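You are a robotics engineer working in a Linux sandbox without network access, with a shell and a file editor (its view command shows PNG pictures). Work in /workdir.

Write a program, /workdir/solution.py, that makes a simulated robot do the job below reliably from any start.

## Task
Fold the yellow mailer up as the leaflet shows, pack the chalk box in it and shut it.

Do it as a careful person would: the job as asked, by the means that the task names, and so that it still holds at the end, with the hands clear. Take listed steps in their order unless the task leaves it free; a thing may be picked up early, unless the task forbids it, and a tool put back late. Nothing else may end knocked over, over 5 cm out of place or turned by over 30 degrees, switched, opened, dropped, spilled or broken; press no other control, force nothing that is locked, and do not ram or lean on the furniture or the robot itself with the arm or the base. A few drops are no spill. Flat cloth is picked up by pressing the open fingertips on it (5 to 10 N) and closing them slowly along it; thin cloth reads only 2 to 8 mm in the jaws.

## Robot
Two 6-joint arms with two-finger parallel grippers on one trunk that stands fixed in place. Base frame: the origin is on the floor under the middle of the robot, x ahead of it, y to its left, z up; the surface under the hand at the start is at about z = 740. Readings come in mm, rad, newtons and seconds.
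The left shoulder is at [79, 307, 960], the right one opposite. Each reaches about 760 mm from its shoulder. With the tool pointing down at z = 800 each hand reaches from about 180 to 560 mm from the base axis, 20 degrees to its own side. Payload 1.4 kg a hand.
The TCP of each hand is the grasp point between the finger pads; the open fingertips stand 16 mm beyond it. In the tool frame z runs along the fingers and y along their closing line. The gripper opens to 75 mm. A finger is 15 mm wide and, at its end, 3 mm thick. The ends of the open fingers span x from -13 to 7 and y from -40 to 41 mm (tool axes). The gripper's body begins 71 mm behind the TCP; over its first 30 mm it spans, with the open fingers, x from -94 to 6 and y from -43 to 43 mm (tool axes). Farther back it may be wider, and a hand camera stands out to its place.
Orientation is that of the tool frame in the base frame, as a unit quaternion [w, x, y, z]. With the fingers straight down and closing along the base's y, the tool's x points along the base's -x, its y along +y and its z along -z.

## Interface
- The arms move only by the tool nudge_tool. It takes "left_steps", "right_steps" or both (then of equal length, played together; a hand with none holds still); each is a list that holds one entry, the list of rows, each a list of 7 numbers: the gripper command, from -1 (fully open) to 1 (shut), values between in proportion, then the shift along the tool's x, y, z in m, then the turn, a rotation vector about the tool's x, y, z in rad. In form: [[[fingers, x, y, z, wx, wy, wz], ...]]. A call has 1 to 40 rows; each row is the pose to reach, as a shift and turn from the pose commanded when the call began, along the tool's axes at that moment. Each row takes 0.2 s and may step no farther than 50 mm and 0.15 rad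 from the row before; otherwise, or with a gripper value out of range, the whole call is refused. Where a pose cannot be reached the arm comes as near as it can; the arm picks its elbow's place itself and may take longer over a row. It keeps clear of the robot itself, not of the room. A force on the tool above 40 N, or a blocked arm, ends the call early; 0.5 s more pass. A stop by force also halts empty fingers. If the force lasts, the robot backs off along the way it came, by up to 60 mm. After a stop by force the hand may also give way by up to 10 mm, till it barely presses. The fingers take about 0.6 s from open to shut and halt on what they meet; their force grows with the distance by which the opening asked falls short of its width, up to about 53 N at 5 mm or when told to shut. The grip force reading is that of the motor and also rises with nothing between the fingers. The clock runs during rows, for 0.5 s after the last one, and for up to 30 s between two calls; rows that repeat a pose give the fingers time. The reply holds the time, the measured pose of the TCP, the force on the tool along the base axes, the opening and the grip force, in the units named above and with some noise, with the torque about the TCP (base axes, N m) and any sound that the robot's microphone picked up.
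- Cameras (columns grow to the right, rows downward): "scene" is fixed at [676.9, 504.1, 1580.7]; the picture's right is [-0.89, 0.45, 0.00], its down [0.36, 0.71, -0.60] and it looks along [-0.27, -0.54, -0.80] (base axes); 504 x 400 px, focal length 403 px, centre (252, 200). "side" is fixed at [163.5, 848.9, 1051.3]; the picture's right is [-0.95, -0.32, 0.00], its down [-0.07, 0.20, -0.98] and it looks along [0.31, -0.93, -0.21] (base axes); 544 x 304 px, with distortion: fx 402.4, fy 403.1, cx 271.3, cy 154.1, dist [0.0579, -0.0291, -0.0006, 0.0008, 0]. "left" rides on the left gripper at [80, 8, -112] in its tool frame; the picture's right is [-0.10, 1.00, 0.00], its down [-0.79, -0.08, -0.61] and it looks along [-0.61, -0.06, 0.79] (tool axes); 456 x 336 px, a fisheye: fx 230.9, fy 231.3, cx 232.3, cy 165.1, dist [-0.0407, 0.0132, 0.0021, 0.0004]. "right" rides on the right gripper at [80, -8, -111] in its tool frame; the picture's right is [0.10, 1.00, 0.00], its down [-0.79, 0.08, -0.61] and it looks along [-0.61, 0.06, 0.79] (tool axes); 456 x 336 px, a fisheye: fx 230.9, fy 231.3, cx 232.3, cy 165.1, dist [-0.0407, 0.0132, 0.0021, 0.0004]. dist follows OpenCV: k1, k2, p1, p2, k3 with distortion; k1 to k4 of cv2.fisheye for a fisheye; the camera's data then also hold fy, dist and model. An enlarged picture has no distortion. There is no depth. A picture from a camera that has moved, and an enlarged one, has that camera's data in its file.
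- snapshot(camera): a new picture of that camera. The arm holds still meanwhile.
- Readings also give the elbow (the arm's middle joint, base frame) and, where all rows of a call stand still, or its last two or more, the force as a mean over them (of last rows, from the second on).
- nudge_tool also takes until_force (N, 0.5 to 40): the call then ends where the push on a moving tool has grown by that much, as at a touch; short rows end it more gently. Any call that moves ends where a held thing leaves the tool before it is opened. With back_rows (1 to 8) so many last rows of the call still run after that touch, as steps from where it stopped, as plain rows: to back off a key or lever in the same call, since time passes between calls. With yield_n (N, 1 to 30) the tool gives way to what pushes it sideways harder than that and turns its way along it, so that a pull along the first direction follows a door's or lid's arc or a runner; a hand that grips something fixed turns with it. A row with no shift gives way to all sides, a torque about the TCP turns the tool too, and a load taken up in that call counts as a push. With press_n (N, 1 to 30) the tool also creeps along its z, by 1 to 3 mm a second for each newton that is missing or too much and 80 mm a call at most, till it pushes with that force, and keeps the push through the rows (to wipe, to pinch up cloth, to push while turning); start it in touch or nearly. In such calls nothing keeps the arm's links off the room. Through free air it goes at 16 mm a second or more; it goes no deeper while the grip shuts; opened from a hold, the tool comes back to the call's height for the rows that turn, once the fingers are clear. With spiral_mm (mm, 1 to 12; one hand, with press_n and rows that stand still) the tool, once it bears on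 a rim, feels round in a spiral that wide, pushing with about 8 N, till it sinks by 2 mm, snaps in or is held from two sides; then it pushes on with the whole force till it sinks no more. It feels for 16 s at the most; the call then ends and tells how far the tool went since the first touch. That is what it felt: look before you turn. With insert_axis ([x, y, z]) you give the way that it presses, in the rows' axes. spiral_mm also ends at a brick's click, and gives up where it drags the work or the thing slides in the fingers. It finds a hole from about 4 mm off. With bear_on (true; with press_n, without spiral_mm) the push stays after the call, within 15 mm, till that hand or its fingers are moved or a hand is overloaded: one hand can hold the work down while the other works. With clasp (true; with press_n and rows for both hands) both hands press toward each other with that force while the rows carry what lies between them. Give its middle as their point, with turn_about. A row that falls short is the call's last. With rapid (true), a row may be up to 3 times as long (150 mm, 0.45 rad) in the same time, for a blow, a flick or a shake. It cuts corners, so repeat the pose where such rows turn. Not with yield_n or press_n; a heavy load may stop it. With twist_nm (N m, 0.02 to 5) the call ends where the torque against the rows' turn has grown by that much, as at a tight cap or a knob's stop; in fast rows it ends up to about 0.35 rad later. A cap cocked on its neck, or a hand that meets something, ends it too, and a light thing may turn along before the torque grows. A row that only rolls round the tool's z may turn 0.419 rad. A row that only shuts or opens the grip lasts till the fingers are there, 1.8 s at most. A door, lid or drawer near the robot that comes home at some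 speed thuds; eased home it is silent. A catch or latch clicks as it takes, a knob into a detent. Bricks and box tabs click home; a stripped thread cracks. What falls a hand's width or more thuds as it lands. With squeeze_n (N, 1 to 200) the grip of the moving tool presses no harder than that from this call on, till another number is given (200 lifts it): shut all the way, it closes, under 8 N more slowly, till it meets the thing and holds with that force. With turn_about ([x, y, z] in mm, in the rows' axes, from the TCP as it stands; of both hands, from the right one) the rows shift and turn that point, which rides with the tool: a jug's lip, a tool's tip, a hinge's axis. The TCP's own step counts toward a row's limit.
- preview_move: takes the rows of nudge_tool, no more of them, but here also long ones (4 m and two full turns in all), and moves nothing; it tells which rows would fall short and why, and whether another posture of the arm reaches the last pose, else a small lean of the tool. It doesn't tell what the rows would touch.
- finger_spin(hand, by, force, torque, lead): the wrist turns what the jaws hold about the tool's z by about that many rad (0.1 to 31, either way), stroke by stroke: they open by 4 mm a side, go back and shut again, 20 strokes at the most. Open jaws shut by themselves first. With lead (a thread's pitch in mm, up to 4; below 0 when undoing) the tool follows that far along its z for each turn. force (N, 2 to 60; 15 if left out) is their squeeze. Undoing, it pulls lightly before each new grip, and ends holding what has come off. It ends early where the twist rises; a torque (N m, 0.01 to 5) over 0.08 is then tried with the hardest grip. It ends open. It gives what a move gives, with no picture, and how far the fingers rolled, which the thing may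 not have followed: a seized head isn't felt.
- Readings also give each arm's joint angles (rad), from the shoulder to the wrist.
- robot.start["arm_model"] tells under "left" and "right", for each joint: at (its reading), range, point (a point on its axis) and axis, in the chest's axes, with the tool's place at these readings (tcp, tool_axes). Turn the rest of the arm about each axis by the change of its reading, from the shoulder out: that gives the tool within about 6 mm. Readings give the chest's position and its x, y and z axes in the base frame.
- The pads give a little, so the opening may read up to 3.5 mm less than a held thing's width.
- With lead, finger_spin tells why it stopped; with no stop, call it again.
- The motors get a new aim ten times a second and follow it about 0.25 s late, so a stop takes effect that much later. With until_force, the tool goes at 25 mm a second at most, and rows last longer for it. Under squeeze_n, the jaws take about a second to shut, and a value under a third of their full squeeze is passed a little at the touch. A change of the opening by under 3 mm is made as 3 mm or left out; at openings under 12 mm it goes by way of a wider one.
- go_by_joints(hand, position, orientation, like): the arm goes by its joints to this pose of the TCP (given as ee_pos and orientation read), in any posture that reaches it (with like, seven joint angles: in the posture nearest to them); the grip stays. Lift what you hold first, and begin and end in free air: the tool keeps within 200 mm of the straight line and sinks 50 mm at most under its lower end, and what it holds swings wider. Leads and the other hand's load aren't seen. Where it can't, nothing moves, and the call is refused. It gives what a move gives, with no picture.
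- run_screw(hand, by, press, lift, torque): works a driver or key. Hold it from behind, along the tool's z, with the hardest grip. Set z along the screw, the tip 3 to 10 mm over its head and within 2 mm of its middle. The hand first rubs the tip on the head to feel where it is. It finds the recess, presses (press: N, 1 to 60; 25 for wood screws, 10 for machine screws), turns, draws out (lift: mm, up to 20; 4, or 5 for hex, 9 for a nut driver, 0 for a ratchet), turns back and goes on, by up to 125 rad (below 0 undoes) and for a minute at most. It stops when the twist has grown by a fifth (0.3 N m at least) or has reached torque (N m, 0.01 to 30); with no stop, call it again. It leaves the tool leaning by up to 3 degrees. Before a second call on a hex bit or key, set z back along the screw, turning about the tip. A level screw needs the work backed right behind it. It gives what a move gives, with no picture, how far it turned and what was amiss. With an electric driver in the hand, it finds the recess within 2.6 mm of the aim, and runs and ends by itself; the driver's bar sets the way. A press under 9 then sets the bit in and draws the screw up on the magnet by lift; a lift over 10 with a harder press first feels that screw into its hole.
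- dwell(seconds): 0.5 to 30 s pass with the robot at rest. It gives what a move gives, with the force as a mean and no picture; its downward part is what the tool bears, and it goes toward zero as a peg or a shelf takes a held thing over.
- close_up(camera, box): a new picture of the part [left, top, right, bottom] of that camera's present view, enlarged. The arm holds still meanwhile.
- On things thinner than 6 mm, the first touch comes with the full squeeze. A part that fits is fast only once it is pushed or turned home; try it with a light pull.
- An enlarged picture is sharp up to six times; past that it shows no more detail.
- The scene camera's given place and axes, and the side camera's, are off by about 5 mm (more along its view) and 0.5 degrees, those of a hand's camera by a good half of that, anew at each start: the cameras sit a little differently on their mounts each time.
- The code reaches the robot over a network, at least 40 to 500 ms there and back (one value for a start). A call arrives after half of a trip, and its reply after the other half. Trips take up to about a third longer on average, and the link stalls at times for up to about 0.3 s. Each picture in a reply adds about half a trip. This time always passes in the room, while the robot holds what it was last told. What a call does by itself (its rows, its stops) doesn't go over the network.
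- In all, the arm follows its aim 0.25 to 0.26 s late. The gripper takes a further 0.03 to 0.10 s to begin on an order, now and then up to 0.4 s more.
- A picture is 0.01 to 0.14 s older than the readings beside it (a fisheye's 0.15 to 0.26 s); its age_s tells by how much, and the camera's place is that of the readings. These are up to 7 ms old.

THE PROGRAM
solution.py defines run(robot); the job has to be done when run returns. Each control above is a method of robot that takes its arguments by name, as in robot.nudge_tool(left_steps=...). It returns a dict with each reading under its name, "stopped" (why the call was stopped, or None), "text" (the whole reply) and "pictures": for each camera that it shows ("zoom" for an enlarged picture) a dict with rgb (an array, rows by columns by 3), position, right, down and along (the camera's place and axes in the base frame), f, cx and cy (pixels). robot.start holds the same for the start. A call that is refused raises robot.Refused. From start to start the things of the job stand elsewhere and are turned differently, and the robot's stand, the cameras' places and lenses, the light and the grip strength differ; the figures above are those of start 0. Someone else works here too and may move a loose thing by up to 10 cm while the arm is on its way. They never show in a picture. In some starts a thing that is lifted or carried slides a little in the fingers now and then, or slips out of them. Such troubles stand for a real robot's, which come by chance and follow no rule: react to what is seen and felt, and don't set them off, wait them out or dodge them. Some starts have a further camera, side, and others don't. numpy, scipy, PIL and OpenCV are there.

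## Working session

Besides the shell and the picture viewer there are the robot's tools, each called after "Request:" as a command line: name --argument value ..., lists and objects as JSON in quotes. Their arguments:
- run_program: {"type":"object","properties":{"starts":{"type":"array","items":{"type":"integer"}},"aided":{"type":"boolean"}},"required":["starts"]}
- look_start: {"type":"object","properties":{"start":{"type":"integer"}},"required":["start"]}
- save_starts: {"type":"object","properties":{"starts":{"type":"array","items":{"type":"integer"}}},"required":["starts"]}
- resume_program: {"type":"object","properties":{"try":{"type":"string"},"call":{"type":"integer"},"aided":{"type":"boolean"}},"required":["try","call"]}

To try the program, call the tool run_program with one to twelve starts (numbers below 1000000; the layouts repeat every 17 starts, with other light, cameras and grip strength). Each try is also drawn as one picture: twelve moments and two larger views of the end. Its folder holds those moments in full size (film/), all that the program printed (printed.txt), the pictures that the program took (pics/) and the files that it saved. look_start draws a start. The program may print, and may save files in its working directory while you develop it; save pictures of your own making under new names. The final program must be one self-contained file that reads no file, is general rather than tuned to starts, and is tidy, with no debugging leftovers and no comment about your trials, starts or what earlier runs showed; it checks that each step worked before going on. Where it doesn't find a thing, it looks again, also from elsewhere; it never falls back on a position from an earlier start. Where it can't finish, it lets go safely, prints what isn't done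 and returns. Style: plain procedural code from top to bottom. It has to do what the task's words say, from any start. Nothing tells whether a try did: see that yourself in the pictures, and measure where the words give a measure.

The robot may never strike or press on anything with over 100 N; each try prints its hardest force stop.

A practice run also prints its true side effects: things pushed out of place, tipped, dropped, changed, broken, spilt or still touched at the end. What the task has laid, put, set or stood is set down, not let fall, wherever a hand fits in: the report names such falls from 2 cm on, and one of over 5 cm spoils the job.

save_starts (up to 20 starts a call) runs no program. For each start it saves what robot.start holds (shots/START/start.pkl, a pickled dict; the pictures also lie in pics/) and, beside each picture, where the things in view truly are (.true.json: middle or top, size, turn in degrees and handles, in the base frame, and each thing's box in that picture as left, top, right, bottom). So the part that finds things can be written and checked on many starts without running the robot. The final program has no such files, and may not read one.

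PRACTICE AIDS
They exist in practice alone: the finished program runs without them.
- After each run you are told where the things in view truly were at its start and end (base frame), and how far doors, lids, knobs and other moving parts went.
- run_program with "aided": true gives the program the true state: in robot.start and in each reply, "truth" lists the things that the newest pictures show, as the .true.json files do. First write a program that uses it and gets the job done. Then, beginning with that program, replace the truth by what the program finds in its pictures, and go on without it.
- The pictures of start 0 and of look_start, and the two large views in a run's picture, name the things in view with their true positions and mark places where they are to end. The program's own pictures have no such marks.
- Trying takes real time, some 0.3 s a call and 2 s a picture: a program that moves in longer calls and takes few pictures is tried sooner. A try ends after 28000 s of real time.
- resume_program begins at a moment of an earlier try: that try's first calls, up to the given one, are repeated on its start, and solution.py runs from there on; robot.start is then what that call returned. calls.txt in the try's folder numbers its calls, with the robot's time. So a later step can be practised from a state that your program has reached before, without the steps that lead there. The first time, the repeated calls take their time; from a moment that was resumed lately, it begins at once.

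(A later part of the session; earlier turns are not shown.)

```bash
cd /workdir && cat p/01_geom.py p/02_arm.py
```

```text
"""Fold the mailer, pack the chalk box in it and shut it.

Lengths are in mm and angles in degrees; poses are 4 x 4 matrices in the base frame.
The mailer's frame sits in the middle of its floor: x toward the lid, y to the left, z up.
Card springs back, so every crease is bent well past the angle at which it is to stay.
"""
import re
from contextlib import suppress
from types import SimpleNamespace

import cv2
import numpy as np
from scipy.optimize import least_squares
from scipy.spatial import cKDTree
from scipy.spatial.transform import Rotation

TABLE = 740.0
HANDS = ('left', 'right')
SIDE = {'left': 1, 'right': -1}
OTHER = {'left': 'right', 'right': 'left'}
UP = np.array([0.0, 0.0, 1.0])
BASE = np.eye(4)

S = SimpleNamespace()  # what is known at present about the robot, the mailer and the chalk box


class Setback(Exception):
    """A step did not go as it should."""


def need(ok, trouble):
    if not ok:
        raise Setback(trouble)


# ---------------------------------------------------------------- geometry

def cosd(a):
    return np.cos(np.radians(a))


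def sind(a):
    return np.sin(np.radians(a))


def unit(v):
    v = np.asarray(v, float)
    return v / np.maximum(np.linalg.norm(v, axis=-1, keepdims=True), 1e-9)


def polar(radius, angle):
    """A point of the upright x-z plane."""
    return np.array([radius * cosd(angle), 0, radius * sind(angle)])


def steps(start, end, size):
    """Even steps of at most this size after start, up to end."""
    return np.linspace(start, end, max(1, int(np.ceil(abs(end - start) / size - 1e-6))) + 1)[1:]


def rotv(vector):
    return cv2.Rodrigues(np.asarray(vector, float))[0]


def rotvec(R):
    return Rotation.from_matrix(R).as_rotvec()


def rot(axis, angle):
    return rotv(unit(axis) * np.radians(angle))


def rx(angle):
    return rot([1, 0, 0], angle)


def ry(angle):
    return rot([0, 1, 0], angle)


def rz(angle):
    return rot([0, 0, 1], angle)


def pose(p=(0, 0, 0), R=np.eye(3)):
    T = np.eye(4)
    T[:3, :3], T[:3, 3] = R, p
    return T


def inv(T):
    return pose(-T[:3, :3].T @ T[:3, 3], T[:3, :3].T)


def place(T, points):
    return np.asarray(points, float) @ T[:3, :3].T + T[:3, 3]


def about(point, R):
    return pose(point - R @ point, R)


def shifted(T, x=0, y=0, z=0):
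    return pose([x, y, z]) @ T


def mix(A, B, t):
    return pose(A[:3, 3] + t * (B[:3, 3] - A[:3, 3]), A[:3, :3] @ rotv(t * rotvec(A[:3, :3].T @ B[:3, :3])))


def gap(A, B):
    """Distance (mm) and turn (rad) between two poses."""
    return np.linalg.norm(A[:3, 3] - B[:3, 3]), np.linalg.norm(rotvec(A[:3, :3].T @ B[:3, :3]))


def on_table(x, y, heading):
    return pose([x, y, TABLE], rz(heading))


def heading_of(T):
    return np.degrees(np.arctan2(T[1, 0], T[0, 0]))


def from_axes(p, axes):
    U, _, Vt = np.linalg.svd(np.array(axes).T)
    return pose(p, U @ Vt)


# ---------------------------------------------------------------- the arms

JOINTS = [0, 1, 3, 4, 5, 6]  # the readings that belong to real joints
CHEST = np.array([0.0, 0.0, 960.0])
STIFFNESS = np.array([80, 80, 80, 10, 10, 10.0])  # of the motors, N m / rad
SAG = np.array([0, 0.05, 0.09, 0.5, 0.7, 0])  # of the gears, which the readings miss, degrees / N m
FRICTION = np.array([0.5, 0.7, 0.7, 0.35, 0.12, 0.1])  # N m
MASSES = (1.47, 0.98, 0.47, 0.4, 0.65)  # of the links, kg
# An arm's errors: joint offsets, camera shift and turn, sag, shoulder shift and turn.
USUAL_ERRORS = np.r_[0, 0, 0, 1.5, 0, 0, np.zeros(6), SAG, 7, 0, -2, 0, -0.6, 0]
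ERROR_SPREAD = np.r_[[0.8] * 3, [2.5] * 3, [3] * 3, [0.3] * 3, 0.01, 0.04, 0.06, 0.25, 0.4, 0.3, 8, 4, 4, [0.5] * 3]

DOWN = np.diag([-1.0, 1.0, -1.0])
TIP = np.array([0, 0, 16.0])
HOME = {h: pose([300, 330 * SIDE[h], 980], DOWN) for h in HANDS}


def fingertip(y):
    return np.array([0, y, 16.0])


def shoulder(h):
    return np.array([79, 307 * SIDE[h], 960.0])


def chain(h, q):
    """The tool's pose, and each joint's axis and a point on it."""
    model, T, axes, points = S.arm_model[h], np.eye(4), [], []
    for i in JOINTS:
        axis, point = unit(model['axis'][i]), model['point'][i] + CHEST
        axes.append(T[:3, :3] @ axis)
        points.append(place(T, point))
        T = T @ about(point, rotv(axis * (q[i] - model['at'][i])))
    return T @ from_axes(model['tcp'] + CHEST, model['tool_axes']), np.array(axes), np.array(points)


def fk(h, q):
    return chain(h, q)[0]


def angle_about(axis, a, b):
    a, b = a - axis * (a @ axis), b - axis * (b @ axis)
    return np.arctan2(axis @ np.cross(a, b), a @ b)


def ik(h, T):
    """The joint angles for a pose, and how far (rad) they stay from their limits: below 0 it is out of reach."""
    model = S.arm_model[h]
    rest, axes, points = S.rest_chain[h]
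    wrist = points[5] + axes[5] * ((points[4] - points[5]) @ axes[5])
    across, motion = axes[1], T @ inv(rest)
    swivel = angle_about(axes[0], np.cross(across, UP), place(motion, wrist) - points[0])
    motion = about(points[0], rotv(-swivel * axes[0])) @ motion
    pointing = motion[:3, :3] @ axes[5]
    level = np.cross(across, axes[4])
    level *= np.sign(level @ axes[5])
    sideways = pointing @ across
    yaw = angle_about(axes[4], axes[5], across * sideways + level * np.sqrt(max(0, 1 - sideways ** 2)))
    pitch = angle_about(across, level, pointing)
    roll = rotvec((rotv(across * pitch) @ rotv(axes[4] * yaw)).T @ motion[:3, :3]) @ axes[5]
    spans = [place(motion, wrist) - rotv(across * pitch) @ (wrist - points[3]) - points[1],
             points[2] - points[1], points[3] - points[2]]
    reach, upper, fore = (v - across * (v @ across) for v in spans)
    cosine = (reach @ reach - upper @ upper - fore @ fore) / (2 * np.linalg.norm(upper) * np.linalg.norm(fore))
    bend = angle_about(across, upper, fore)
    elbow = np.sign(bend) * np.arccos(np.clip(cosine, -1, 1)) - bend
    lift = angle_about(across, upper + rotv(across * elbow) @ fore, reach)
    q = np.array(model['at'], float)
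    q[JOINTS] += [swivel, lift, elbow, pitch - lift - elbow, yaw, roll]
    q[6] = (q[6] + np.pi) % (2 * np.pi) - np.pi
    low, high = np.array(model['range'])[JOINTS].T
    return q, -abs(cosine) if abs(cosine) > 1 else np.minimum(q[JOINTS] - low, high - q[JOINTS]).min()


def joint_torques(h, q, force, moment):
    """What a force (N) and moment (N m) at the TCP come to in each joint."""
    T, axes, points = chain(h, q)
    return np.cross(axes, T[:3, 3] - points) @ force / 1000 + axes @ moment


def weight_torques(h, q):
    T, axes, points = chain(h, q)
    centres = [*(points[1:5] + points[2:6]) / 2, place(T, [-40, 0, -85])]
    torques = np.zeros(6)
    for k, (centre, mass) in enumerate(zip(centres, MASSES), 2):
        torques[:k] -= 9.81 * mass / 1000 * np.cross(axes[:k], centre - points[:k])[:, 2]
    return torques


def bent(h, q, by, errors):
    """The true pose of the tool where the motors read q and the joints are off by these degrees."""
    q = np.array(q, float)
    q[JOINTS] += np.radians(by)
    return about(shoulder(h) - 40 * UP, rotv(np.radians(errors[21:]))) @ pose(errors[18:21]) @ fk(h, q)


def correction(h, q, load=0):
    """What turns the pose that is read into the true one."""
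    errors = S.errors[h]
    return bent(h, q, errors[:6] + errors[12:18] * weight_torques(h, q) + SAG * load, errors) @ inv(fk(h, q))


def read_pose(h):
    w, x, y, z = S.reading[h + '_orientation']
    return pose(S.reading[h + '_ee_pos'], Rotation.from_quat([x, y, z, w]).as_matrix())


def hand(h):
    """Where the hand truly is."""
    q = S.reading[h + '_joint angles']
    torques = joint_torques(h, q, S.reading[h + '_ft_force'], S.reading[h + '_torque'])
    return correction(h, q, torques - np.clip(torques, -FRICTION, FRICTION)) @ read_pose(h)


def opening(h):
    return S.reading[h + '_opening']


def as_read(h, T):
    """The pose to command for the hand to be truly at T."""
    asked = T
    for _ in range(2):
        asked = inv(correction(h, ik(h, asked)[0])) @ T
    return asked


def slack(h, T):
    return ik(h, as_read(h, T))[1]


def loaded(h, T, force, at=None, moment=(0, 0, 0)):
    """The pose to aim at so that the soft arm, standing at T, pushes with this force (at the fingertips)."""
    at = place(T, TIP) if at is None else at
    q = ik(h, as_read(h, T))[0]
    torques = joint_torques(h, q, force, np.cross(at - T[:3, 3], force) / 1000 + moment)
    beyond = q.copy()
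    beyond[JOINTS] += torques * (1 / STIFFNESS + np.radians(SAG))
    return fk(h, beyond) @ inv(fk(h, q)) @ T


def aim(h, frame, p, yaw=0, out=0, near=0, point=TIP):
    """The pose that puts a point of the tool at p, leaning outward and toward the front.

    It is written for the left hand and mirrored for the right one.
    """
    R = rx(-out) @ ry(-near) @ rz(yaw) @ DOWN
    return mirrored(h, frame, pose(p - R @ point, R))


def mirrored(h, frame, T):
    flip = np.diag([1, SIDE[h], 1, 1.0])
    return frame @ flip @ T @ flip


def leaning(frame, p, yaw=0, lean=0, toward=0, point=TIP):
    """The pose that puts a point of the tool at p, leaning toward a heading of the frame."""
    R = rot([-sind(toward), cosd(toward), 0], lean) @ rz(yaw) @ DOWN
    return frame @ pose(p - R @ point, R)


def aloft(h, T, height):
    """A pose over T's fingertips: upright, or leaning toward the shoulder as far as the wrist needs."""
    p = np.r_[place(T, TIP)[:2], TABLE + height]
    upright = rotv(unit(np.cross(T[:3, 2], -UP)) * np.arccos(np.clip(-T[2, 2], -1, 1))) @ T[:3, :3]
    for lean in range(0, 60, 8):
        R = rot(np.cross(UP, shoulder(h) - p), lean) @ upright
        if ik(h, pose(p - R @ TIP, R))[1] > 0.2:
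            break
    return pose(p - R @ TIP, R)


def block(xs, ys, zs):
    return np.stack(np.meshgrid(*(np.linspace(*span, 4) for span in (xs, ys, zs))), -1).reshape(-1, 3)


def hand_parts(width):
    """Convex pieces of a gripper in its tool frame: fingers, body, wrist and camera."""
    profile = ((16, -7, 4), (0, -21, 6), (-20, -39, 12), (-42, -73, 20), (-58, -98, 24))
    finger = np.array([(x, width / 2 + y, z) for z, far, thick in profile for x in (7, far) for y in (-1, thick)])
    half = max(45, width / 2 + 26)
    return [finger, finger * [1, -1, 1], block((-102, 8), (-half, half), (-86, -56)),
            block((-78, -10), (-34, 34), (-200, -84)), block((-10, 104), (-24, 24), (-137, -102))]


def room(T, width=0):
    """How far a hand at T stays from the robot's own platform and from the leaflet."""
    x, y, z = place(T, np.vstack(hand_parts(width))).T
    platform = np.hypot(np.maximum(x - 180, 0), np.maximum(np.abs(z - 842) - 26, 0))
    return min(platform.min(), np.maximum(S.far + 0.3 * (z - TABLE) - x, -90 - y).min())


def obstacles(*standing):
    """Points all over the mailer and round the hands that stand still."""
    grown = [place(hand(h), part + 25 * unit(part - part.mean(0))) for h in standing for part in hand_parts(opening(h))]
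    return cKDTree(np.vstack([card_points(), *grown]))


def clearance(T, things, width=0):
    """How far a hand at T stays from the table, these things and the rest of the room."""
    points = place(T, np.vstack(hand_parts(width)))
    return min(room(T, width), points[:, 2].min() - TABLE, things.query(points)[0].min())


def route(h, T, things):
    """Waypoints through free air to T, by even turns of the joints: directly, or else round about."""
    def detours(end):
        poses = [end @ pose([0, 0, -70]), shifted(end, z=90), aloft(h, end, 250)]
        return [[]] + [[q] for q, spare in (ik(h, as_read(h, P)) for P in poses) if spare > 0]

    start, ways = hand(h), []
    enough = min(35, clearance(start, things, S.grip[h]), clearance(T, things, S.grip[h])) - 4
    for stations in sorted([first + last for first in detours(start) for last in detours(T)], key=len):
        joints = [ik(h, S.aim[h])[0], *stations, ik(h, as_read(h, T))[0]]
        between = [a + t * (b - a) for a, b in zip(joints, joints[1:])
                   for t in steps(0, 1, 1 / 3 / np.ceil(0.01 + 4 * np.abs(b - a).max()))]
        way = [correction(h, q) @ fk(h, q) for q in between[:-1]] + [T]
        ways.append((min(clearance(point, things, S.grip[h]) for point in way), way[2::3]))
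        if ways[-1][0] > enough:
            break
    return max(ways, key=lambda way: way[0])[1]


# ---------------------------------------------------------------- moving

def rows_between(A, B, step, turn):
    distance, angle = gap(A, B)
    return int(max(distance / step, angle / turn)) + 1


def move(paths=None, grips=None, step=30, turn=0.13, hold=1, **options):
    """Take the hands through their poses together. Openings are one for the whole move, or one for each pose."""
    paths, grips = paths or {}, grips or {}
    poses, widths = {}, {}
    for h in {**paths, **grips}:
        path = paths.get(h, [])
        poses[h] = [S.aim[h]] + [as_read(h, T) for T in ([path] if isinstance(path, np.ndarray) else path)]
        need(all(ik(h, T)[1] > -0.2 for T in poses[h][1:]), f'the {h} hand cannot reach its place')
        width = grips.get(h, S.grip[h])
        widths[h] = [S.grip[h], *width] if np.ndim(width) else [width]
    count = max(2, *map(len, poses.values()))
    for series in (*poses.values(), *widths.values()):
        series += [series[-1]] * (count - len(series))
    rows = {h: [] for h in poses}
    for i in range(1, count):
        n = max(rows_between(P[i - 1], P[i], step, turn) for P in poses.values())
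        for h in rows:
            rows[h] += [(mix(*poses[h][i - 1:i + 1], k / n), np.interp(k, [0, n], widths[h][i - 1:i + 1]))
                        for k in range(1, n + 1)]
    play({h: rows[h] + rows[h][-1:] * hold for h in rows}, **options)


def play(rows, carrying=False, **options):
    """Send the rows. A crease that springs out of the fingers stops the robot; then the rest is sent again."""
    while any(rows.values()):
        lists = {}
        for h in rows:
            changes = [(inv(S.aim[h]) @ T, np.clip(1 - width / 37.5, -1, 1)) for T, width in rows[h][:40]]
            lists[h + '_steps'] = [[np.r_[grip, D[:3, 3] / 1000, rotvec(D[:3, :3])].tolist() for D, grip in changes]]
        reply = S.robot.nudge_tool(**lists, **options)
        stopped = reply['stopped']
        row = re.search(r'row (\d+)', stopped or '')
        done = int(row[1]) if row else len(changes)
        for h in rows:
            S.aim[h], S.grip[h] = rows[h][done - 1]
        rows, wanted = {h: rows[h][done:] for h in rows}, dict(S.aim)
        take_reading(reply)
        if stopped:
            need('left the' in stopped and not carrying, 'the arm was stopped: ' + stopped)
            rest = max(map(len, rows.values()))
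            n = max(rows_between(S.aim[h], wanted[h], 30, 0.13) for h in HANDS)
            rows = {h: [(mix(S.aim[h], wanted[h], k / n), S.grip[h]) for k in range(1, n + 1)]
                    + rows.get(h, [(wanted[h], S.grip[h])] * rest) for h in HANDS}


def take_reading(reply):
    S.reading = reply
    S.clicks += str(reply.get('heard', '')).count('click')
    for h in HANDS:
        if reply['stopped'] or any(key.startswith(h + ' hand') for key in reply):
            S.aim[h] = read_pose(h)
            S.adrift.add(h)


def wait(seconds):
    take_reading(S.robot.dwell(seconds=seconds))


def regain_aim(h):
    """After a stop the commanded pose is known only roughly; in free air it is set afresh."""
    x, y, z, w = Rotation.from_matrix(S.aim[h][:3, :3]).as_quat().tolist()
    with suppress(S.robot.Refused):
        take_reading(S.robot.go_by_joints(hand=h, position=S.aim[h][:3, 3].tolist(), orientation=[w, x, y, z],
                                          like=list(S.reading[h + '_joint angles'])))
        S.adrift.discard(h)


def travel(goals, grips=None, hold=0):
    """Go through free air; the fingers take their new opening on the way."""
    goals = {h: T for h, T in goals.items() if not np.allclose(as_read(h, T), S.aim[h], atol=0.01)}
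    if goals or grips:
        things = obstacles(*set(HANDS) - set(goals))
        move({h: route(h, T, things) for h, T in goals.items()}, grips, step=45, turn=0.145, hold=hold, squeeze_n=200)
    for h in S.adrift & set(goals):
        regain_aim(h)


def park(*hands):
    travel({h: HOME[h] for h in hands})


def withdraw(*hands):
    """Take the load off, draw the fingers back along their own line and raise them."""
    paths = {}
    for h in hands:
        T = shifted(hand(h), z=5)
        paths[h] = [T, shifted(T, z=10) @ pose([0, 0, -65])]
    move(paths, hold=0)


def settle(h, T, point=TIP, axes=(1, 1, 1), tolerance=0.8, tries=2):
    """Bring a point of the tool to its place at T; gives the shift that this took."""
    shift = np.zeros(3)
    for _ in range(tries):
        error = (place(T, point) - place(hand(h), point)) * axes
        if np.linalg.norm(error) < tolerance:
            break
        shift += error
        move({h: pose(shift) @ T})
    return pose(shift)


def trace(stages, fixes=None, limit=22):
    """Go through stages of {hand: (pose, force)}, making up after each for how far the soft arms fell short."""
    fixes = fixes or {h: np.zeros(6) for h in stages[0]}
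    for stage in stages:
        aims = {h: loaded(h, T, force) for h, (T, force) in stage.items()}
        move({h: pose(fixes[h][:3]) @ about(place(T, TIP), rotv(fixes[h][3:])) @ T for h, T in aims.items()},
             step=9, turn=0.12, hold=0)
        for h, (T, _) in stage.items():
            now, fix = hand(h), fixes[h]
            fix += 0.7 * np.r_[place(T, TIP) - place(now, TIP), rotvec(T[:3, :3] @ now[:3, :3].T)]
            fix[:3] *= limit / max(limit, np.linalg.norm(fix[:3]))
            fix[3:] *= limit / max(limit, 200 * np.linalg.norm(fix[3:]))
        note('trace', *stage, level=2)  #dev
    return fixes


def hold_down(h, T, force):
    """Press the shut fingertips on the mailer at T: lightly first, so that they do not skid."""
    travel({h: shifted(T, z=9) @ pose([0, 0, -70])}, {h: 0})
    move({h: shifted(T, z=9)})
    shift = settle(h, shifted(T, z=9), tolerance=1.5, tries=1)
    move({h: shift @ loaded(h, T, -2 * UP)}, step=6)
    need(gap(hand(h), T)[0] < 12, 'the fingertips did not get down to the floor')
    move({h: [shift @ loaded(h, T, -share * force * UP) for share in (0.15, 0.3, 1)]}, step=12)
    note('hold', h)  #dev
```

```bash
cd /workdir && cat p/03_model.py p/04_vision.py p/05_calib.py p/06_look.py
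```

```text
# ---------------------------------------------------------------- the mailer's panels

CARD = 1.6  # thickness
CHALK = np.array([100.0, 52.0, 24.0])


def make_panel(parent, hinge, axis, outline):
    """A panel as it lies in the flat blank, with points along its rim and over its face."""
    outline = np.array(outline, float)
    turning = np.sign(cv2.contourArea(outline.astype('f4'), True))
    rim, outward = [], []
    for a, b in zip(outline, np.roll(outline, -1, 0)):
        n = int(round(np.linalg.norm(b - a) / 5))
        rim += [[*(a + (b - a) * (k + 0.5) / n), CARD / 2] for k in range(n)]
        outward += [turning * unit([b[1] - a[1], a[0] - b[0], 0])] * n
    corner = outline.min(0) - 2
    mask = np.zeros(np.ceil(2 * (outline.max(0) + 2 - corner)).astype(int)[::-1], 'u1')
    cv2.fillPoly(mask, [np.round(2 * (outline - corner)).astype('i4')], 1)
    rows, columns = np.nonzero(mask[20::40, 20::40])
    face = np.c_[corner + 10 + 20 * np.c_[columns, rows], np.full(len(rows), CARD / 2)]
    return SimpleNamespace(parent=parent, hinge=np.array([*hinge, CARD / 2]), axis=np.array([*axis, 0.0]),
                           rim=np.array(rim), outward=np.array(outward), face=face, corner=corner, mask=mask)


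def make_panels():
    def whole(half):
        return half + [(x, -y) for x, y in half[::-1]]

    notch = [(-107.2, 10.5), (-101.8, 9.1), (-98, 5.2), (-96.7, 0)]
    flap = [(217.6, 82.6), (241, 82.6), (249.6, 80.9), (256.9, 76), (261.8, 68.7), (263.5, 60)]
    ear = np.array([(57.8, 93.3), (58.5, 140.6), (62.2, 143.8), (90.2, 143.8), (104.3, 118.8), (106.2, 93.3)])
    outer = np.array([(-56, 95.6), (-56, 147.2), (56, 147.2), (56, 95.6)])
    top = np.array([(-53.3, 147.2), (-53.2, 152.6), (53.2, 152.6), (53.3, 147.2)])
    inner = [(53.2, 152.6), (50.6, 201.2), (39.5, 201.2), (38, 202.8), (21.5, 202.8), (20, 201.2)]
    inner = np.array(inner + [(-x, y) for x, y in inner[::-1]])
    wing = np.array([(110, 87.2), (112, 96), (117.3, 104.7), (124, 111.3), (132, 117.5), (156, 130.1),
                     (196.6, 130.1), (212, 87.2)])
    panels = {
        'floor': make_panel(None, (0, 0), (1, 0), whole([(-56, 95.6), (56, 95.6)])),
        'front': make_panel('floor', (-56, 0), (0, 1), whole([(-56, 93.1), (-107.2, 93.1)] + notch)),
        'back': make_panel('floor', (56, 0), (0, -1), whole([(56, 93.1), (107.9, 93.1)])),
        'lid': make_panel('back', (107.9, 0), (0, -1), whole([(107.9, 87.2), (217.6, 87.2)])),
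        'flap': make_panel('lid', (217.6, 0), (0, -1), whole(flap)),
    }
    for side, s in SIDE.items():
        for name, parent, y, outline in (('front ear', 'front', 93.3, ear * [-1, 1]), ('back ear', 'back', 93.3, ear),
                                         ('outer', 'floor', 95.6, outer), ('top', side + ' outer', 147.7, top),
                                         ('inner', side + ' top', 152.6, inner), ('wing', 'lid', 87.4, wing)):
            panels[f'{side} {name}'] = make_panel(parent, (0, y * s), (s, 0), outline * [1, s])
    return panels


PANELS = make_panels()
FLAT = {name: 0.0 for name in PANELS if name != 'floor'}
RIM = {key: np.vstack([getattr(panel, key) for panel in PANELS.values()]) for key in ('rim', 'outward')}
RIM_PANEL = np.repeat(np.arange(len(PANELS)), [len(panel.rim) for panel in PANELS.values()])


def panel_frames(mailer, angles):
    """For each panel, the motion that takes it from the flat blank to its place."""
    frames = {'floor': mailer}
    for name, angle in angles.items():
        panel = PANELS[name]
        frames[name] = frames[panel.parent] @ about(panel.hinge, rotv(panel.axis * np.radians(angle)))
    return frames


def frame_of(name, **angles):
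    """A panel's frame as the mailer stands now, or with other angles at some creases."""
    return panel_frames(S.mailer, {**S.angles, **angles})[name]


def carry(frames, panels, points):
    """Points of the flat blank, each moved with its own panel."""
    T = np.array(list(frames.values()))[panels]
    return np.einsum('nij,nj->ni', T[:, :3, :3], points) + T[:, :3, 3]


def card_points():
    frames = panel_frames(S.mailer, S.angles)
    return np.vstack([place(frames[name], np.vstack([panel.rim, panel.face])) for name, panel in PANELS.items()])


def on_panel(name, points):
    panel = PANELS[name]
    cells = np.round(2 * (points[..., :2] - panel.corner)).astype(int)
    return panel.mask[np.clip(cells[..., 1], 0, panel.mask.shape[0] - 1),
                      np.clip(cells[..., 0], 0, panel.mask.shape[1] - 1)] > 0


def first_hit(frames, eye, points):
    """Along the rays from the eye through the points: how far beyond each the card is met, and its normal there."""
    share, normals = np.full(len(points), 99.0), np.zeros(points.shape)
    for name, frame in frames.items():
        origin, rays = place(inv(frame), eye), (points - eye) @ frame[:3, :3]
        t = np.clip((CARD / 2 - origin[2]) / (rays[:, 2] + 1e-9), -1, 99)
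        hit = (t > 0) & (t < share) & on_panel(name, origin + t[:, None] * rays)
        share[hit], normals[hit] = t[hit], frame[:3, 2] * np.sign(origin[2])
    return (share - 1) * np.linalg.norm(points - eye, axis=1), normals


# ---------------------------------------------------------------- pictures

def project(view, points, camera=None):
    """Pixels of points of the base frame, and whether they lie in the picture."""
    lens = view.lens
    x, y, z = np.moveaxis(place(inv(view.pose if camera is None else camera), points), -1, 0)
    if lens.get('model') == 'fisheye':
        radius = np.hypot(x, y) + 1e-9
        angle = np.arctan2(radius, z)
        scale, ahead = angle * np.polyval([*lens['dist'][::-1], 1], angle ** 2) / radius, angle < 1.0
    else:
        scale, ahead = 1 / np.maximum(z, 20), z > 20
    u = lens['cx'] - 0.5 + lens['f'] * x * scale
    v = lens['cy'] - 0.5 + lens.get('fy', lens['f']) * y * scale
    height, width = lens['rgb'].shape[:2]
    return np.stack([u, v], -1), ahead & (u > 2) & (u < width - 3) & (v > 2) & (v < height - 3)


def sample(image, pixels):
    return cv2.remap(image, pixels.astype('f4'), None, cv2.INTER_LINEAR)


def hidden_by_arms(view):
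    mask = np.zeros(view.lens['rgb'].shape[:2], 'u1')
    for h in HANDS:
        parts = [place(hand(h), part) for part in hand_parts(opening(h))]
        if h == view.camera:
            parts = parts[:4]
        else:
            q = S.reading[h + '_joint angles']
            joints = place(correction(h, q), chain(h, q)[2])
            ball = 42 * unit(block(*[(-1, 1)] * 3))
            parts += [np.vstack([a + ball, (a + b) / 2 + ball, b + ball]) for a, b in zip(joints[:-1], joints[1:])]
        for part in parts:
            pixels, inside = project(view, part)
            if inside.any() or place(inv(view.pose), part)[:, 2].min() > 20:
                cv2.fillConvexPoly(mask, cv2.convexHull(np.clip(pixels, -9999, 9999).astype('i4')), 1)
    return cv2.dilate(mask, np.ones((5, 5))) > 0


def camera_pose(view):
    """Where the camera of a view truly stood, by the errors found so far."""
    if view.camera == 'scene':
        return S.scene_error @ view.given
    errors = S.errors[view.camera]
    return correction(view.camera, view.q) @ view.given @ pose(errors[6:9], rotv(np.radians(errors[9:12])))


def make_view(camera, lens):
    """A picture with its colours sorted: card is 1 on yellow, -1 off it, and 0 where an arm hides the scene."""
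    view = SimpleNamespace(camera=camera, lens=lens, q=S.reading.get(camera + '_joint angles'),
                           given=from_axes(lens['position'], [lens['right'], lens['down'], lens['along']]))
    view.pose = camera_pose(view)
    red, green, blue = cv2.split(cv2.GaussianBlur(lens['rgb'].astype('f4'), (0, 0), 0.8))
    clear = (~hidden_by_arms(view)).astype('f4')
    yellow = (np.minimum(red, green) - blue > 0.28 * (red + 8)) & (green < red)
    view.card = np.where(yellow, clear, -clear)
    view.green = np.where((green > 1.3 * red + 2) & (green > 1.12 * blue), clear, -clear)
    view.yellowness, view.light = (red + green) / 2 - blue, np.log(red + green + 20)
    return view


def hand_view(h):
    return make_view(h, S.robot.snapshot(camera=h)['pictures'][h])


def scene_view(middle, radius):
    """An enlarged picture from the fixed camera of what lies round a point."""
    (u, v), _ = project(S.scene, middle)
    height, width = S.scene.card.shape
    half = min(0.5, radius * S.scene.lens['f'] / np.linalg.norm(middle - S.scene.pose[:3, 3]) / height)
    u, v = np.clip(u / width, half, 1 - half), np.clip(v / height, half, 1 - half)
    box = [int(width * (u - half)), int(height * (v - half)), int(width * (u + half)), int(height * (v + half))]
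    return make_view('scene', S.robot.close_up(camera='scene', box=box)['pictures']['zoom'])


# ---------------------------------------------------------------- fitting the panels to the pictures

def find_edges(view, frames, reach, camera=None):
    """Pair the rim points that should show in a view with the edges found within reach (mm) of them.

    A rim shows either against the room (outline) or against card that is lit differently.
    """
    eye = (view.pose if camera is None else camera)[:3, 3]
    points = carry(frames, RIM_PANEL, RIM['rim'])
    outward = carry(frames, RIM_PANEL, RIM['rim'] + RIM['outward']) - points
    normal = carry(frames, RIM_PANEL, RIM['rim'] + UP) - points
    along = np.cross(normal, outward)
    across = unit(np.cross(along, points - eye))
    across *= np.sign((across * outward).sum(1))[:, None]
    face = CARD / 2 * np.sign((across * normal).sum(1))[:, None]
    edge = points + face * normal
    pixels, shown = project(view, edge, camera)
    shown &= first_hit(frames, eye, points - 1.5 * outward)[0] > -3
    behind, behind_normal = first_hit(frames, eye, edge + 3 * across)
    outline = (behind > 999) & (first_hit(frames, eye, edge + 6 * across)[0] > 999)
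    facing = normal * np.sign(((eye - points) * normal).sum(1))[:, None]
    shown &= outline | (behind < 999) & ((behind_normal * facing).sum(1) < 0.85)
    shown &= (across * outward).sum(1) > 0.15

    tangent = unit(project(view, edge + along, camera)[0] - pixels)
    direction = np.c_[tangent[:, 1], -tangent[:, 0]]
    scale = ((project(view, edge + across, camera)[0] - pixels) * direction).sum(1)
    direction, scale = direction * np.sign(scale)[:, None], np.abs(scale)
    half = int(2 * reach * np.median(scale)) + 7
    offsets = np.arange(-half, half + 1) / 2
    lines = pixels[:, None] + offsets[:, None] * direction[:, None]
    card, yellowness, light = (sample(image, lines) for image in (view.card, view.yellowness, view.light))
    shown &= np.abs(card[:, half - 4]) + np.abs(card[:, half + 4]) > 1.2

    inner, outer, offsets = card[:, :-10], card[:, 10:], offsets[5:-5]
    drop = (yellowness[:, 3:-7] - yellowness[:, 7:-3]) / (np.abs(yellowness[:, :-10]) + 10)
    shade = np.abs(light[:, 3:-7] - light[:, 7:-3])
    strength = np.where(outline[:, None], drop, 2 * shade)
    fitting = (inner > 0.5) & (outer * np.where(outline, -1, 1)[:, None] > 0.5) & (strength > 0.12)
    peaks = fitting[:, 1:-1] & (strength[:, 1:-1] >= strength[:, :-2]) & (strength[:, 1:-1] >= strength[:, 2:])
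    best = (peaks * strength[:, 1:-1] / (1 + (2 * offsets[1:-1] / offsets[-1]) ** 2)).argmax(1) + 1
    a, b, c = (strength[np.arange(len(best)), best + k] for k in (-1, 0, 1))
    offset = offsets[best] + np.clip((a - c) / (4 * (a - 2 * b + c) - 1e-6), -0.3, 0.3)
    found = shown & peaks.any(1)
    weight = np.where(outline, 1, 0.5)
    return SimpleNamespace(panels=RIM_PANEL[found], points=(RIM['rim'] + face * UP)[found],
                           pixels=(pixels + offset[:, None] * direction)[found],
                           gauge=(direction * (weight / (scale + 1e-6))[:, None])[found],
                           found=weight[found].sum(), missed=(weight ** 2)[shown & ~found].sum())


def edge_errors(view, frames, edges, camera=None):
    """By how many mm the rim points miss their edges."""
    return ((project(view, carry(frames, edges.panels, edges.points), camera)[0] - edges.pixels) * edges.gauge).sum(1)


def soften(errors, scale):
    """Errors whose squares grow only slowly beyond scale, so that wrong pairs do little harm."""
    return np.sign(errors) * np.sqrt(np.log1p((errors / scale) ** 2))


def search_mailer(views, angles, around, span, turn, step=12):
    """The place within span (mm) and turn of around at which the most of the mailer lies on yellow."""
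    frames = panel_frames(BASE, angles)
    points = np.vstack([place(frames[name], panel.face) for name, panel in PANELS.items()])
    grid = np.arange(-(span // step), span // step + 1) * step
    spots = around[:3, 3] + np.array([(x, y, 0) for x in grid for y in grid])
    best = -np.inf, around
    for heading in heading_of(around) + np.linspace(-turn, turn, 2 * int(turn / 6) + 1):
        score = 0
        for view in views:
            pixels, inside = project(view, spots[:, None] + points @ rz(heading).T)
            score = score + (sample(view.card, pixels) * inside).mean(1)
        if score.max() > best[0]:
            best = score.max(), pose(spots[score.argmax()], rz(heading))
    return best[1], best[0]


def fit_mailer(views, mailer, angles, doubts, reaches):
    """Refine the mailer's place, and those angles for which a doubt (degrees) is given."""
    def unpack(x):
        changed = {name: angles[name] + change for name, change in zip(doubts, x[3:])}
        return mailer @ pose([x[0], x[1], 0], rz(x[2] / 2)), {**angles, **changed}

    def errors(x):
        frames = panel_frames(*unpack(x))
        misses = np.concatenate([edge_errors(view, frames, found) for view, found in zip(views, edges)])
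        return np.r_[soften(misses, max(1, reach / 4)), 2 * x / spread]

    x, spread = np.zeros(3 + len(doubts)), np.array([20, 20, 20, *doubts.values()])
    for reach in reaches:
        edges = [find_edges(view, panel_frames(*unpack(x)), reach) for view in views]
        x = least_squares(errors, x, max_nfev=6, x_scale=3.0).x
    return unpack(x)


def support(views, mailer, angles, reach=2):
    """How many of the expected edges are found, and how many are missed."""
    edges = [find_edges(view, panel_frames(mailer, angles), reach) for view in views]
    return sum(found.found for found in edges), sum(found.missed for found in edges)


# ---------------------------------------------------------------- finding the arms' errors from the flat blank

SURVEY = ((0, 10, 0), (-70, 10, 5), (0, 45, 5), (45, 20, 25), (-115, 25, 15), (-30, 15, -15), (0, 10, 38),
          (-90, 40, 30), (25, 58, 10))  # yaw, outward lean and lean to the front of the hands


def viewpoint(h, target, lean, middle, distances, things):
    """A pose, turned as asked and on its own side of middle, from which the hand's camera sees the target."""
    R = aim(h, BASE, np.zeros(3), *lean)[:3, :3]
    for distance in distances:
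        for ahead, aside in ((22, 0), (22, 18), (35, 0), (10, 0), (35, 18), (10, 18), (22, 32), (35, 32), (10, 32)):
            for way in (1, -1):
                sight = R @ ry(-ahead) @ rx(way * aside) @ UP
                T = pose(target - distance * sight - R @ [80, 8 * SIDE[h], -112], R)
                x, y, z = place(T, np.vstack(hand_parts(0))).T
                if (z.min() > TABLE + 85 and x.min() > 110 and ((y - middle) * SIDE[h]).min() > 40
                        and clearance(T, things) > 40 and slack(h, T) > 0.15):
                    return T
    return None


def sight_blank(view, mailer, reaches):
    """The pose of a view's camera relative to the flat blank, with the weights that it deserves."""
    frames, x = panel_frames(mailer, FLAT), np.zeros(6)

    def camera(x):
        return view.pose @ pose(x[:3], rotv(x[3:] / 200))

    def errors(x):
        return np.r_[soften(edge_errors(view, frames, edges, camera(x)), max(0.7, reach / 5)), x / 12]

    for reach in reaches:
        edges = find_edges(view, frames, reach, camera(x))
        fit = least_squares(errors, x, max_nfev=8, x_scale=3.0)
        x = fit.x
    spread = np.linalg.inv(fit.jac.T @ fit.jac) + 0.3 ** 2 * np.eye(6)
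    return SimpleNamespace(view=view, relative=inv(mailer) @ camera(x), good=edges.found > max(50, 2 * edges.missed),
                           weights=np.linalg.inv(np.linalg.cholesky(spread)), camera=camera(x))


def fit_errors(surveys):
    """Fit both arms' errors, and the blank's place in each survey, to all sightings. Gives the last one's misfits."""
    sightings = [(k, s, weight_torques(s.view.camera, s.view.q), inv(fk(s.view.camera, s.view.q)) @ s.view.given)
                 for k, survey in enumerate(surveys) for s in survey.sightings if s.good]

    def unpack(x):
        return ({h: USUAL_ERRORS + ERROR_SPREAD * x[24 * i:24 * i + 24] for i, h in enumerate(HANDS)},
                [survey.mailer @ pose([a, b, 0], rz(c)) for survey, (a, b, c) in zip(surveys, x[48:].reshape(-1, 3))])

    def misfits(x):
        errors, mailers = unpack(x)
        rows = []
        for k, sighting, weight, mount in sightings:
            h, q = sighting.view.camera, sighting.view.q
            e = errors[h]
            camera = bent(h, q, e[:6] + e[12:18] * weight, e) @ mount @ pose(e[6:9], rotv(np.radians(e[9:12])))
            D = inv(mailers[k] @ sighting.relative) @ camera
            rows.append(sighting.weights @ np.r_[D[:3, 3], 200 * rotvec(D[:3, :3])])
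        return np.array(rows)

    x = np.r_[np.concatenate([(S.errors[h] - USUAL_ERRORS) / ERROR_SPREAD for h in HANDS]), np.zeros(3 * len(surveys))]
    trust = np.ones((len(sightings), 1))
    for _ in range(3):
        x = least_squares(lambda x: np.r_[(trust * misfits(x)).ravel(), x[:48], x[48:] / 50], x, max_nfev=3).x
        sizes = np.linalg.norm(misfits(x), axis=1)
        trust = 1 / np.hypot(1, sizes / 5)[:, None]
    S.errors, mailers = unpack(x)
    for survey, mailer in zip(surveys, mailers):
        survey.mailer = mailer
    return sizes[[k == len(surveys) - 1 for k, *_ in sightings]]


def survey_blank():
    """View the flat blank from many sides, fitting the errors anew now and then."""
    survey = SimpleNamespace(mailer=S.mailer, sightings=[])
    target = place(S.mailer, [50, 0, 0])
    middle = np.clip(target[1], -60, 140)
    for k, lean in enumerate(SURVEY):
        goals = {h: viewpoint(h, target, lean, middle, (290, 340, 400, 460), obstacles()) for h in HANDS}
        goals = {h: T for h, T in goals.items() if T is not None}
        if goals:
            travel(goals, dict.fromkeys(goals, 0), hold=2)
        for view in map(hand_view, goals):
            seeming = search_mailer([view], FLAT, survey.mailer, 72, 12)[0]
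            survey.sightings.append(sight_blank(view, seeming, (28, 18, 10, 6, 4, 3)))
        if k == 1 and not S.surveys and any(s.good for s in survey.sightings):
            fit_errors([survey])
    need(sum(s.good for s in survey.sightings) > 7, 'the blank is not seen well enough')
    fit_errors(S.surveys + [survey])
    for sighting in survey.sightings:
        sighting.view.pose = camera_pose(sighting.view)
    survey.sightings = [sight_blank(s.view, survey.mailer, (10, 6, 4, 3)) for s in survey.sightings]
    return survey, fit_errors(S.surveys + [survey])


def calibrate():
    before = S.errors
    try:
        survey, misfits = survey_blank()
        note(f'survey {len(survey.sightings)} misfits {misfits.round(0).astype(int)}')  #dev
        dump('survey', survey)  #dev
        need((misfits < 8).sum() > max(7, 0.75 * len(survey.sightings)), 'the views of the blank do not agree')
    except Setback:
        S.errors = before
        raise
    S.surveys.append(survey)
    S.mailer = survey.mailer


# ---------------------------------------------------------------- looking

def take_views(hands, lean=(0, 32, 8)):
    """Pictures of the mailer from these hands, raised beside it, and from the fixed camera."""
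    card, things = card_points(), obstacles(*set(HANDS) - set(hands))
    target = (card.min(0) + card.max(0)) / 2
    goals = {h: viewpoint(h, target, lean, np.clip(target[1], -60, 140), (330, 380, 440), things) for h in hands}
    travel({h: HOME[h] if T is None else T for h, T in goals.items()}, dict.fromkeys(hands, 0), hold=2)
    return [hand_view(h) for h in hands] + [scene_view(target, 250)]


def likeliest_angle(views, mailer, angles, name, span):
    def score(angle):
        found, missed = support(views, mailer, {**angles, name: angle}, 3.5)
        return found - missed - 0.05 * abs(angle - angles[name])

    return max(np.arange(max(-6, angles[name] - span), min(150, angles[name] + span) + 1, 6), key=score)


def interpret(views, mailer, angles, changed):
    """The mailer's place and angles that suit the views best, and the share of its edges that they show."""
    doubts = {name: 15 if name in changed else 3 for name in angles}
    mailer, angles = fit_mailer(views, mailer, angles, {}, (16, 8))
    for name in changed:
        angles[name] = likeliest_angle(views, mailer, angles, name, 60)
    mailer, angles = fit_mailer(views, mailer, angles, doubts, (6, 4, 3))
    found, missed = support(views, mailer, angles)
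    return found / (found + missed + 15), mailer, angles


def look(*changed, hands=HANDS):
    """See where the mailer stands now and how it is bent, above all at the creases named."""
    S.views = views = take_views(hands)
    seen = interpret(views, S.mailer, S.angles, changed)
    if seen[0] < 0.8:
        moved = search_mailer(views, S.angles, S.mailer, 120, 30)[0]
        seen = max(seen, interpret(views, moved, S.angles, changed), key=lambda seen: seen[0])
    seen = checked(views, changed, seen)  #dev
    need(seen[0] > 0.6, 'the mailer is not recognised')
    _, S.mailer, S.angles = seen


def find_blank():
    """Find the flat blank anywhere before the robot."""
    for lean in ((0, 15, 15), (0, 30, 25), (-40, 10, 25)):
        views = [S.scene] + [hand_view(h) for h in HANDS]
        mailer, score = search_mailer(views, FLAT, on_table(370, 100, 0), 280, 180, 20)
        note(f'blank score {score:.2f}')  #dev
        if score > 0.7:
            S.mailer = fit_mailer(views, search_mailer(views, FLAT, mailer, 20, 6, 5)[0], FLAT, {}, (25, 12))[0]
            S.far = max(S.far, card_points()[:, 0].max() + 20)
            return
        travel({h: aim(h, BASE, [340, 150, 960], *lean) for h in HANDS}, hold=1)
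        S.scene = make_view('scene', S.robot.snapshot(camera='scene')['pictures']['scene'])
    raise Setback('the mailer is not found')


def align_scene_camera():
    park(*HANDS)
    sighting = sight_blank(scene_view(place(S.mailer, [60, 0, 0]), 280), S.mailer, (30, 18, 10, 6, 4, 3))
    note(f'scene {sighting.good} {sighting.camera[:3, 3] - sighting.view.given[:3, 3]}')  #dev
    if sighting.good:
        S.scene_error = sighting.camera @ inv(sighting.view.given)


def chalk_in(view):
    """The pose of the chalk box, if the view shows the whole of it lying flat."""
    corner, cell, top = np.array([130, -480]), 1.5, TABLE + CHALK[2]
    rows, columns = np.mgrid[:620, :440]
    pixels, inside = project(view, np.dstack([corner + cell * np.dstack([columns, rows]), np.full(rows.shape, top)]))
    green = cv2.morphologyEx((sample(view.green, pixels) * inside > 0).astype('u1'), cv2.MORPH_CLOSE, np.ones((9, 9)))
    blobs = cv2.findContours(green, cv2.RETR_EXTERNAL, cv2.CHAIN_APPROX_NONE)[0]
    blob = max(blobs, key=lambda blob: cv2.contourArea(cv2.convexHull(blob)), default=None)
    if blob is None or cv2.contourArea(cv2.convexHull(blob)) * cell ** 2 < 4000:
        return None
    hull = corner + cell * cv2.convexHull(blob)[:, 0]
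    ways = np.array([(cosd(a), sind(a)) for a in range(0, 360, 10)])
    eye = view.pose[:3, 3]

    def errors(x):
        corners = x[:2] + np.array([(1, 1), (1, -1), (-1, 1), (-1, -1)]) * CHALK[:2] / 2 @ rz(x[2])[:2, :2].T
        feet = eye[:2] + (corners - eye[:2]) * (eye[2] - top) / (eye[2] - TABLE)
        return (np.vstack([corners, feet]) @ ways.T).max(0) + x[3] - (hull @ ways.T).max(0)

    fit = min((least_squares(errors, [*hull.mean(0), heading, 0], loss='soft_l1') for heading in (0, 60, 120)),
              key=lambda fit: fit.cost)
    note(f'chalk {view.camera} {fit.x} worst {np.abs(fit.fun).max():.1f}', level=2)  #dev
    return on_table(*fit.x[:3]) if np.abs(fit.fun).max() < 4.5 and abs(fit.x[3] + 2) < 3.5 else None
```

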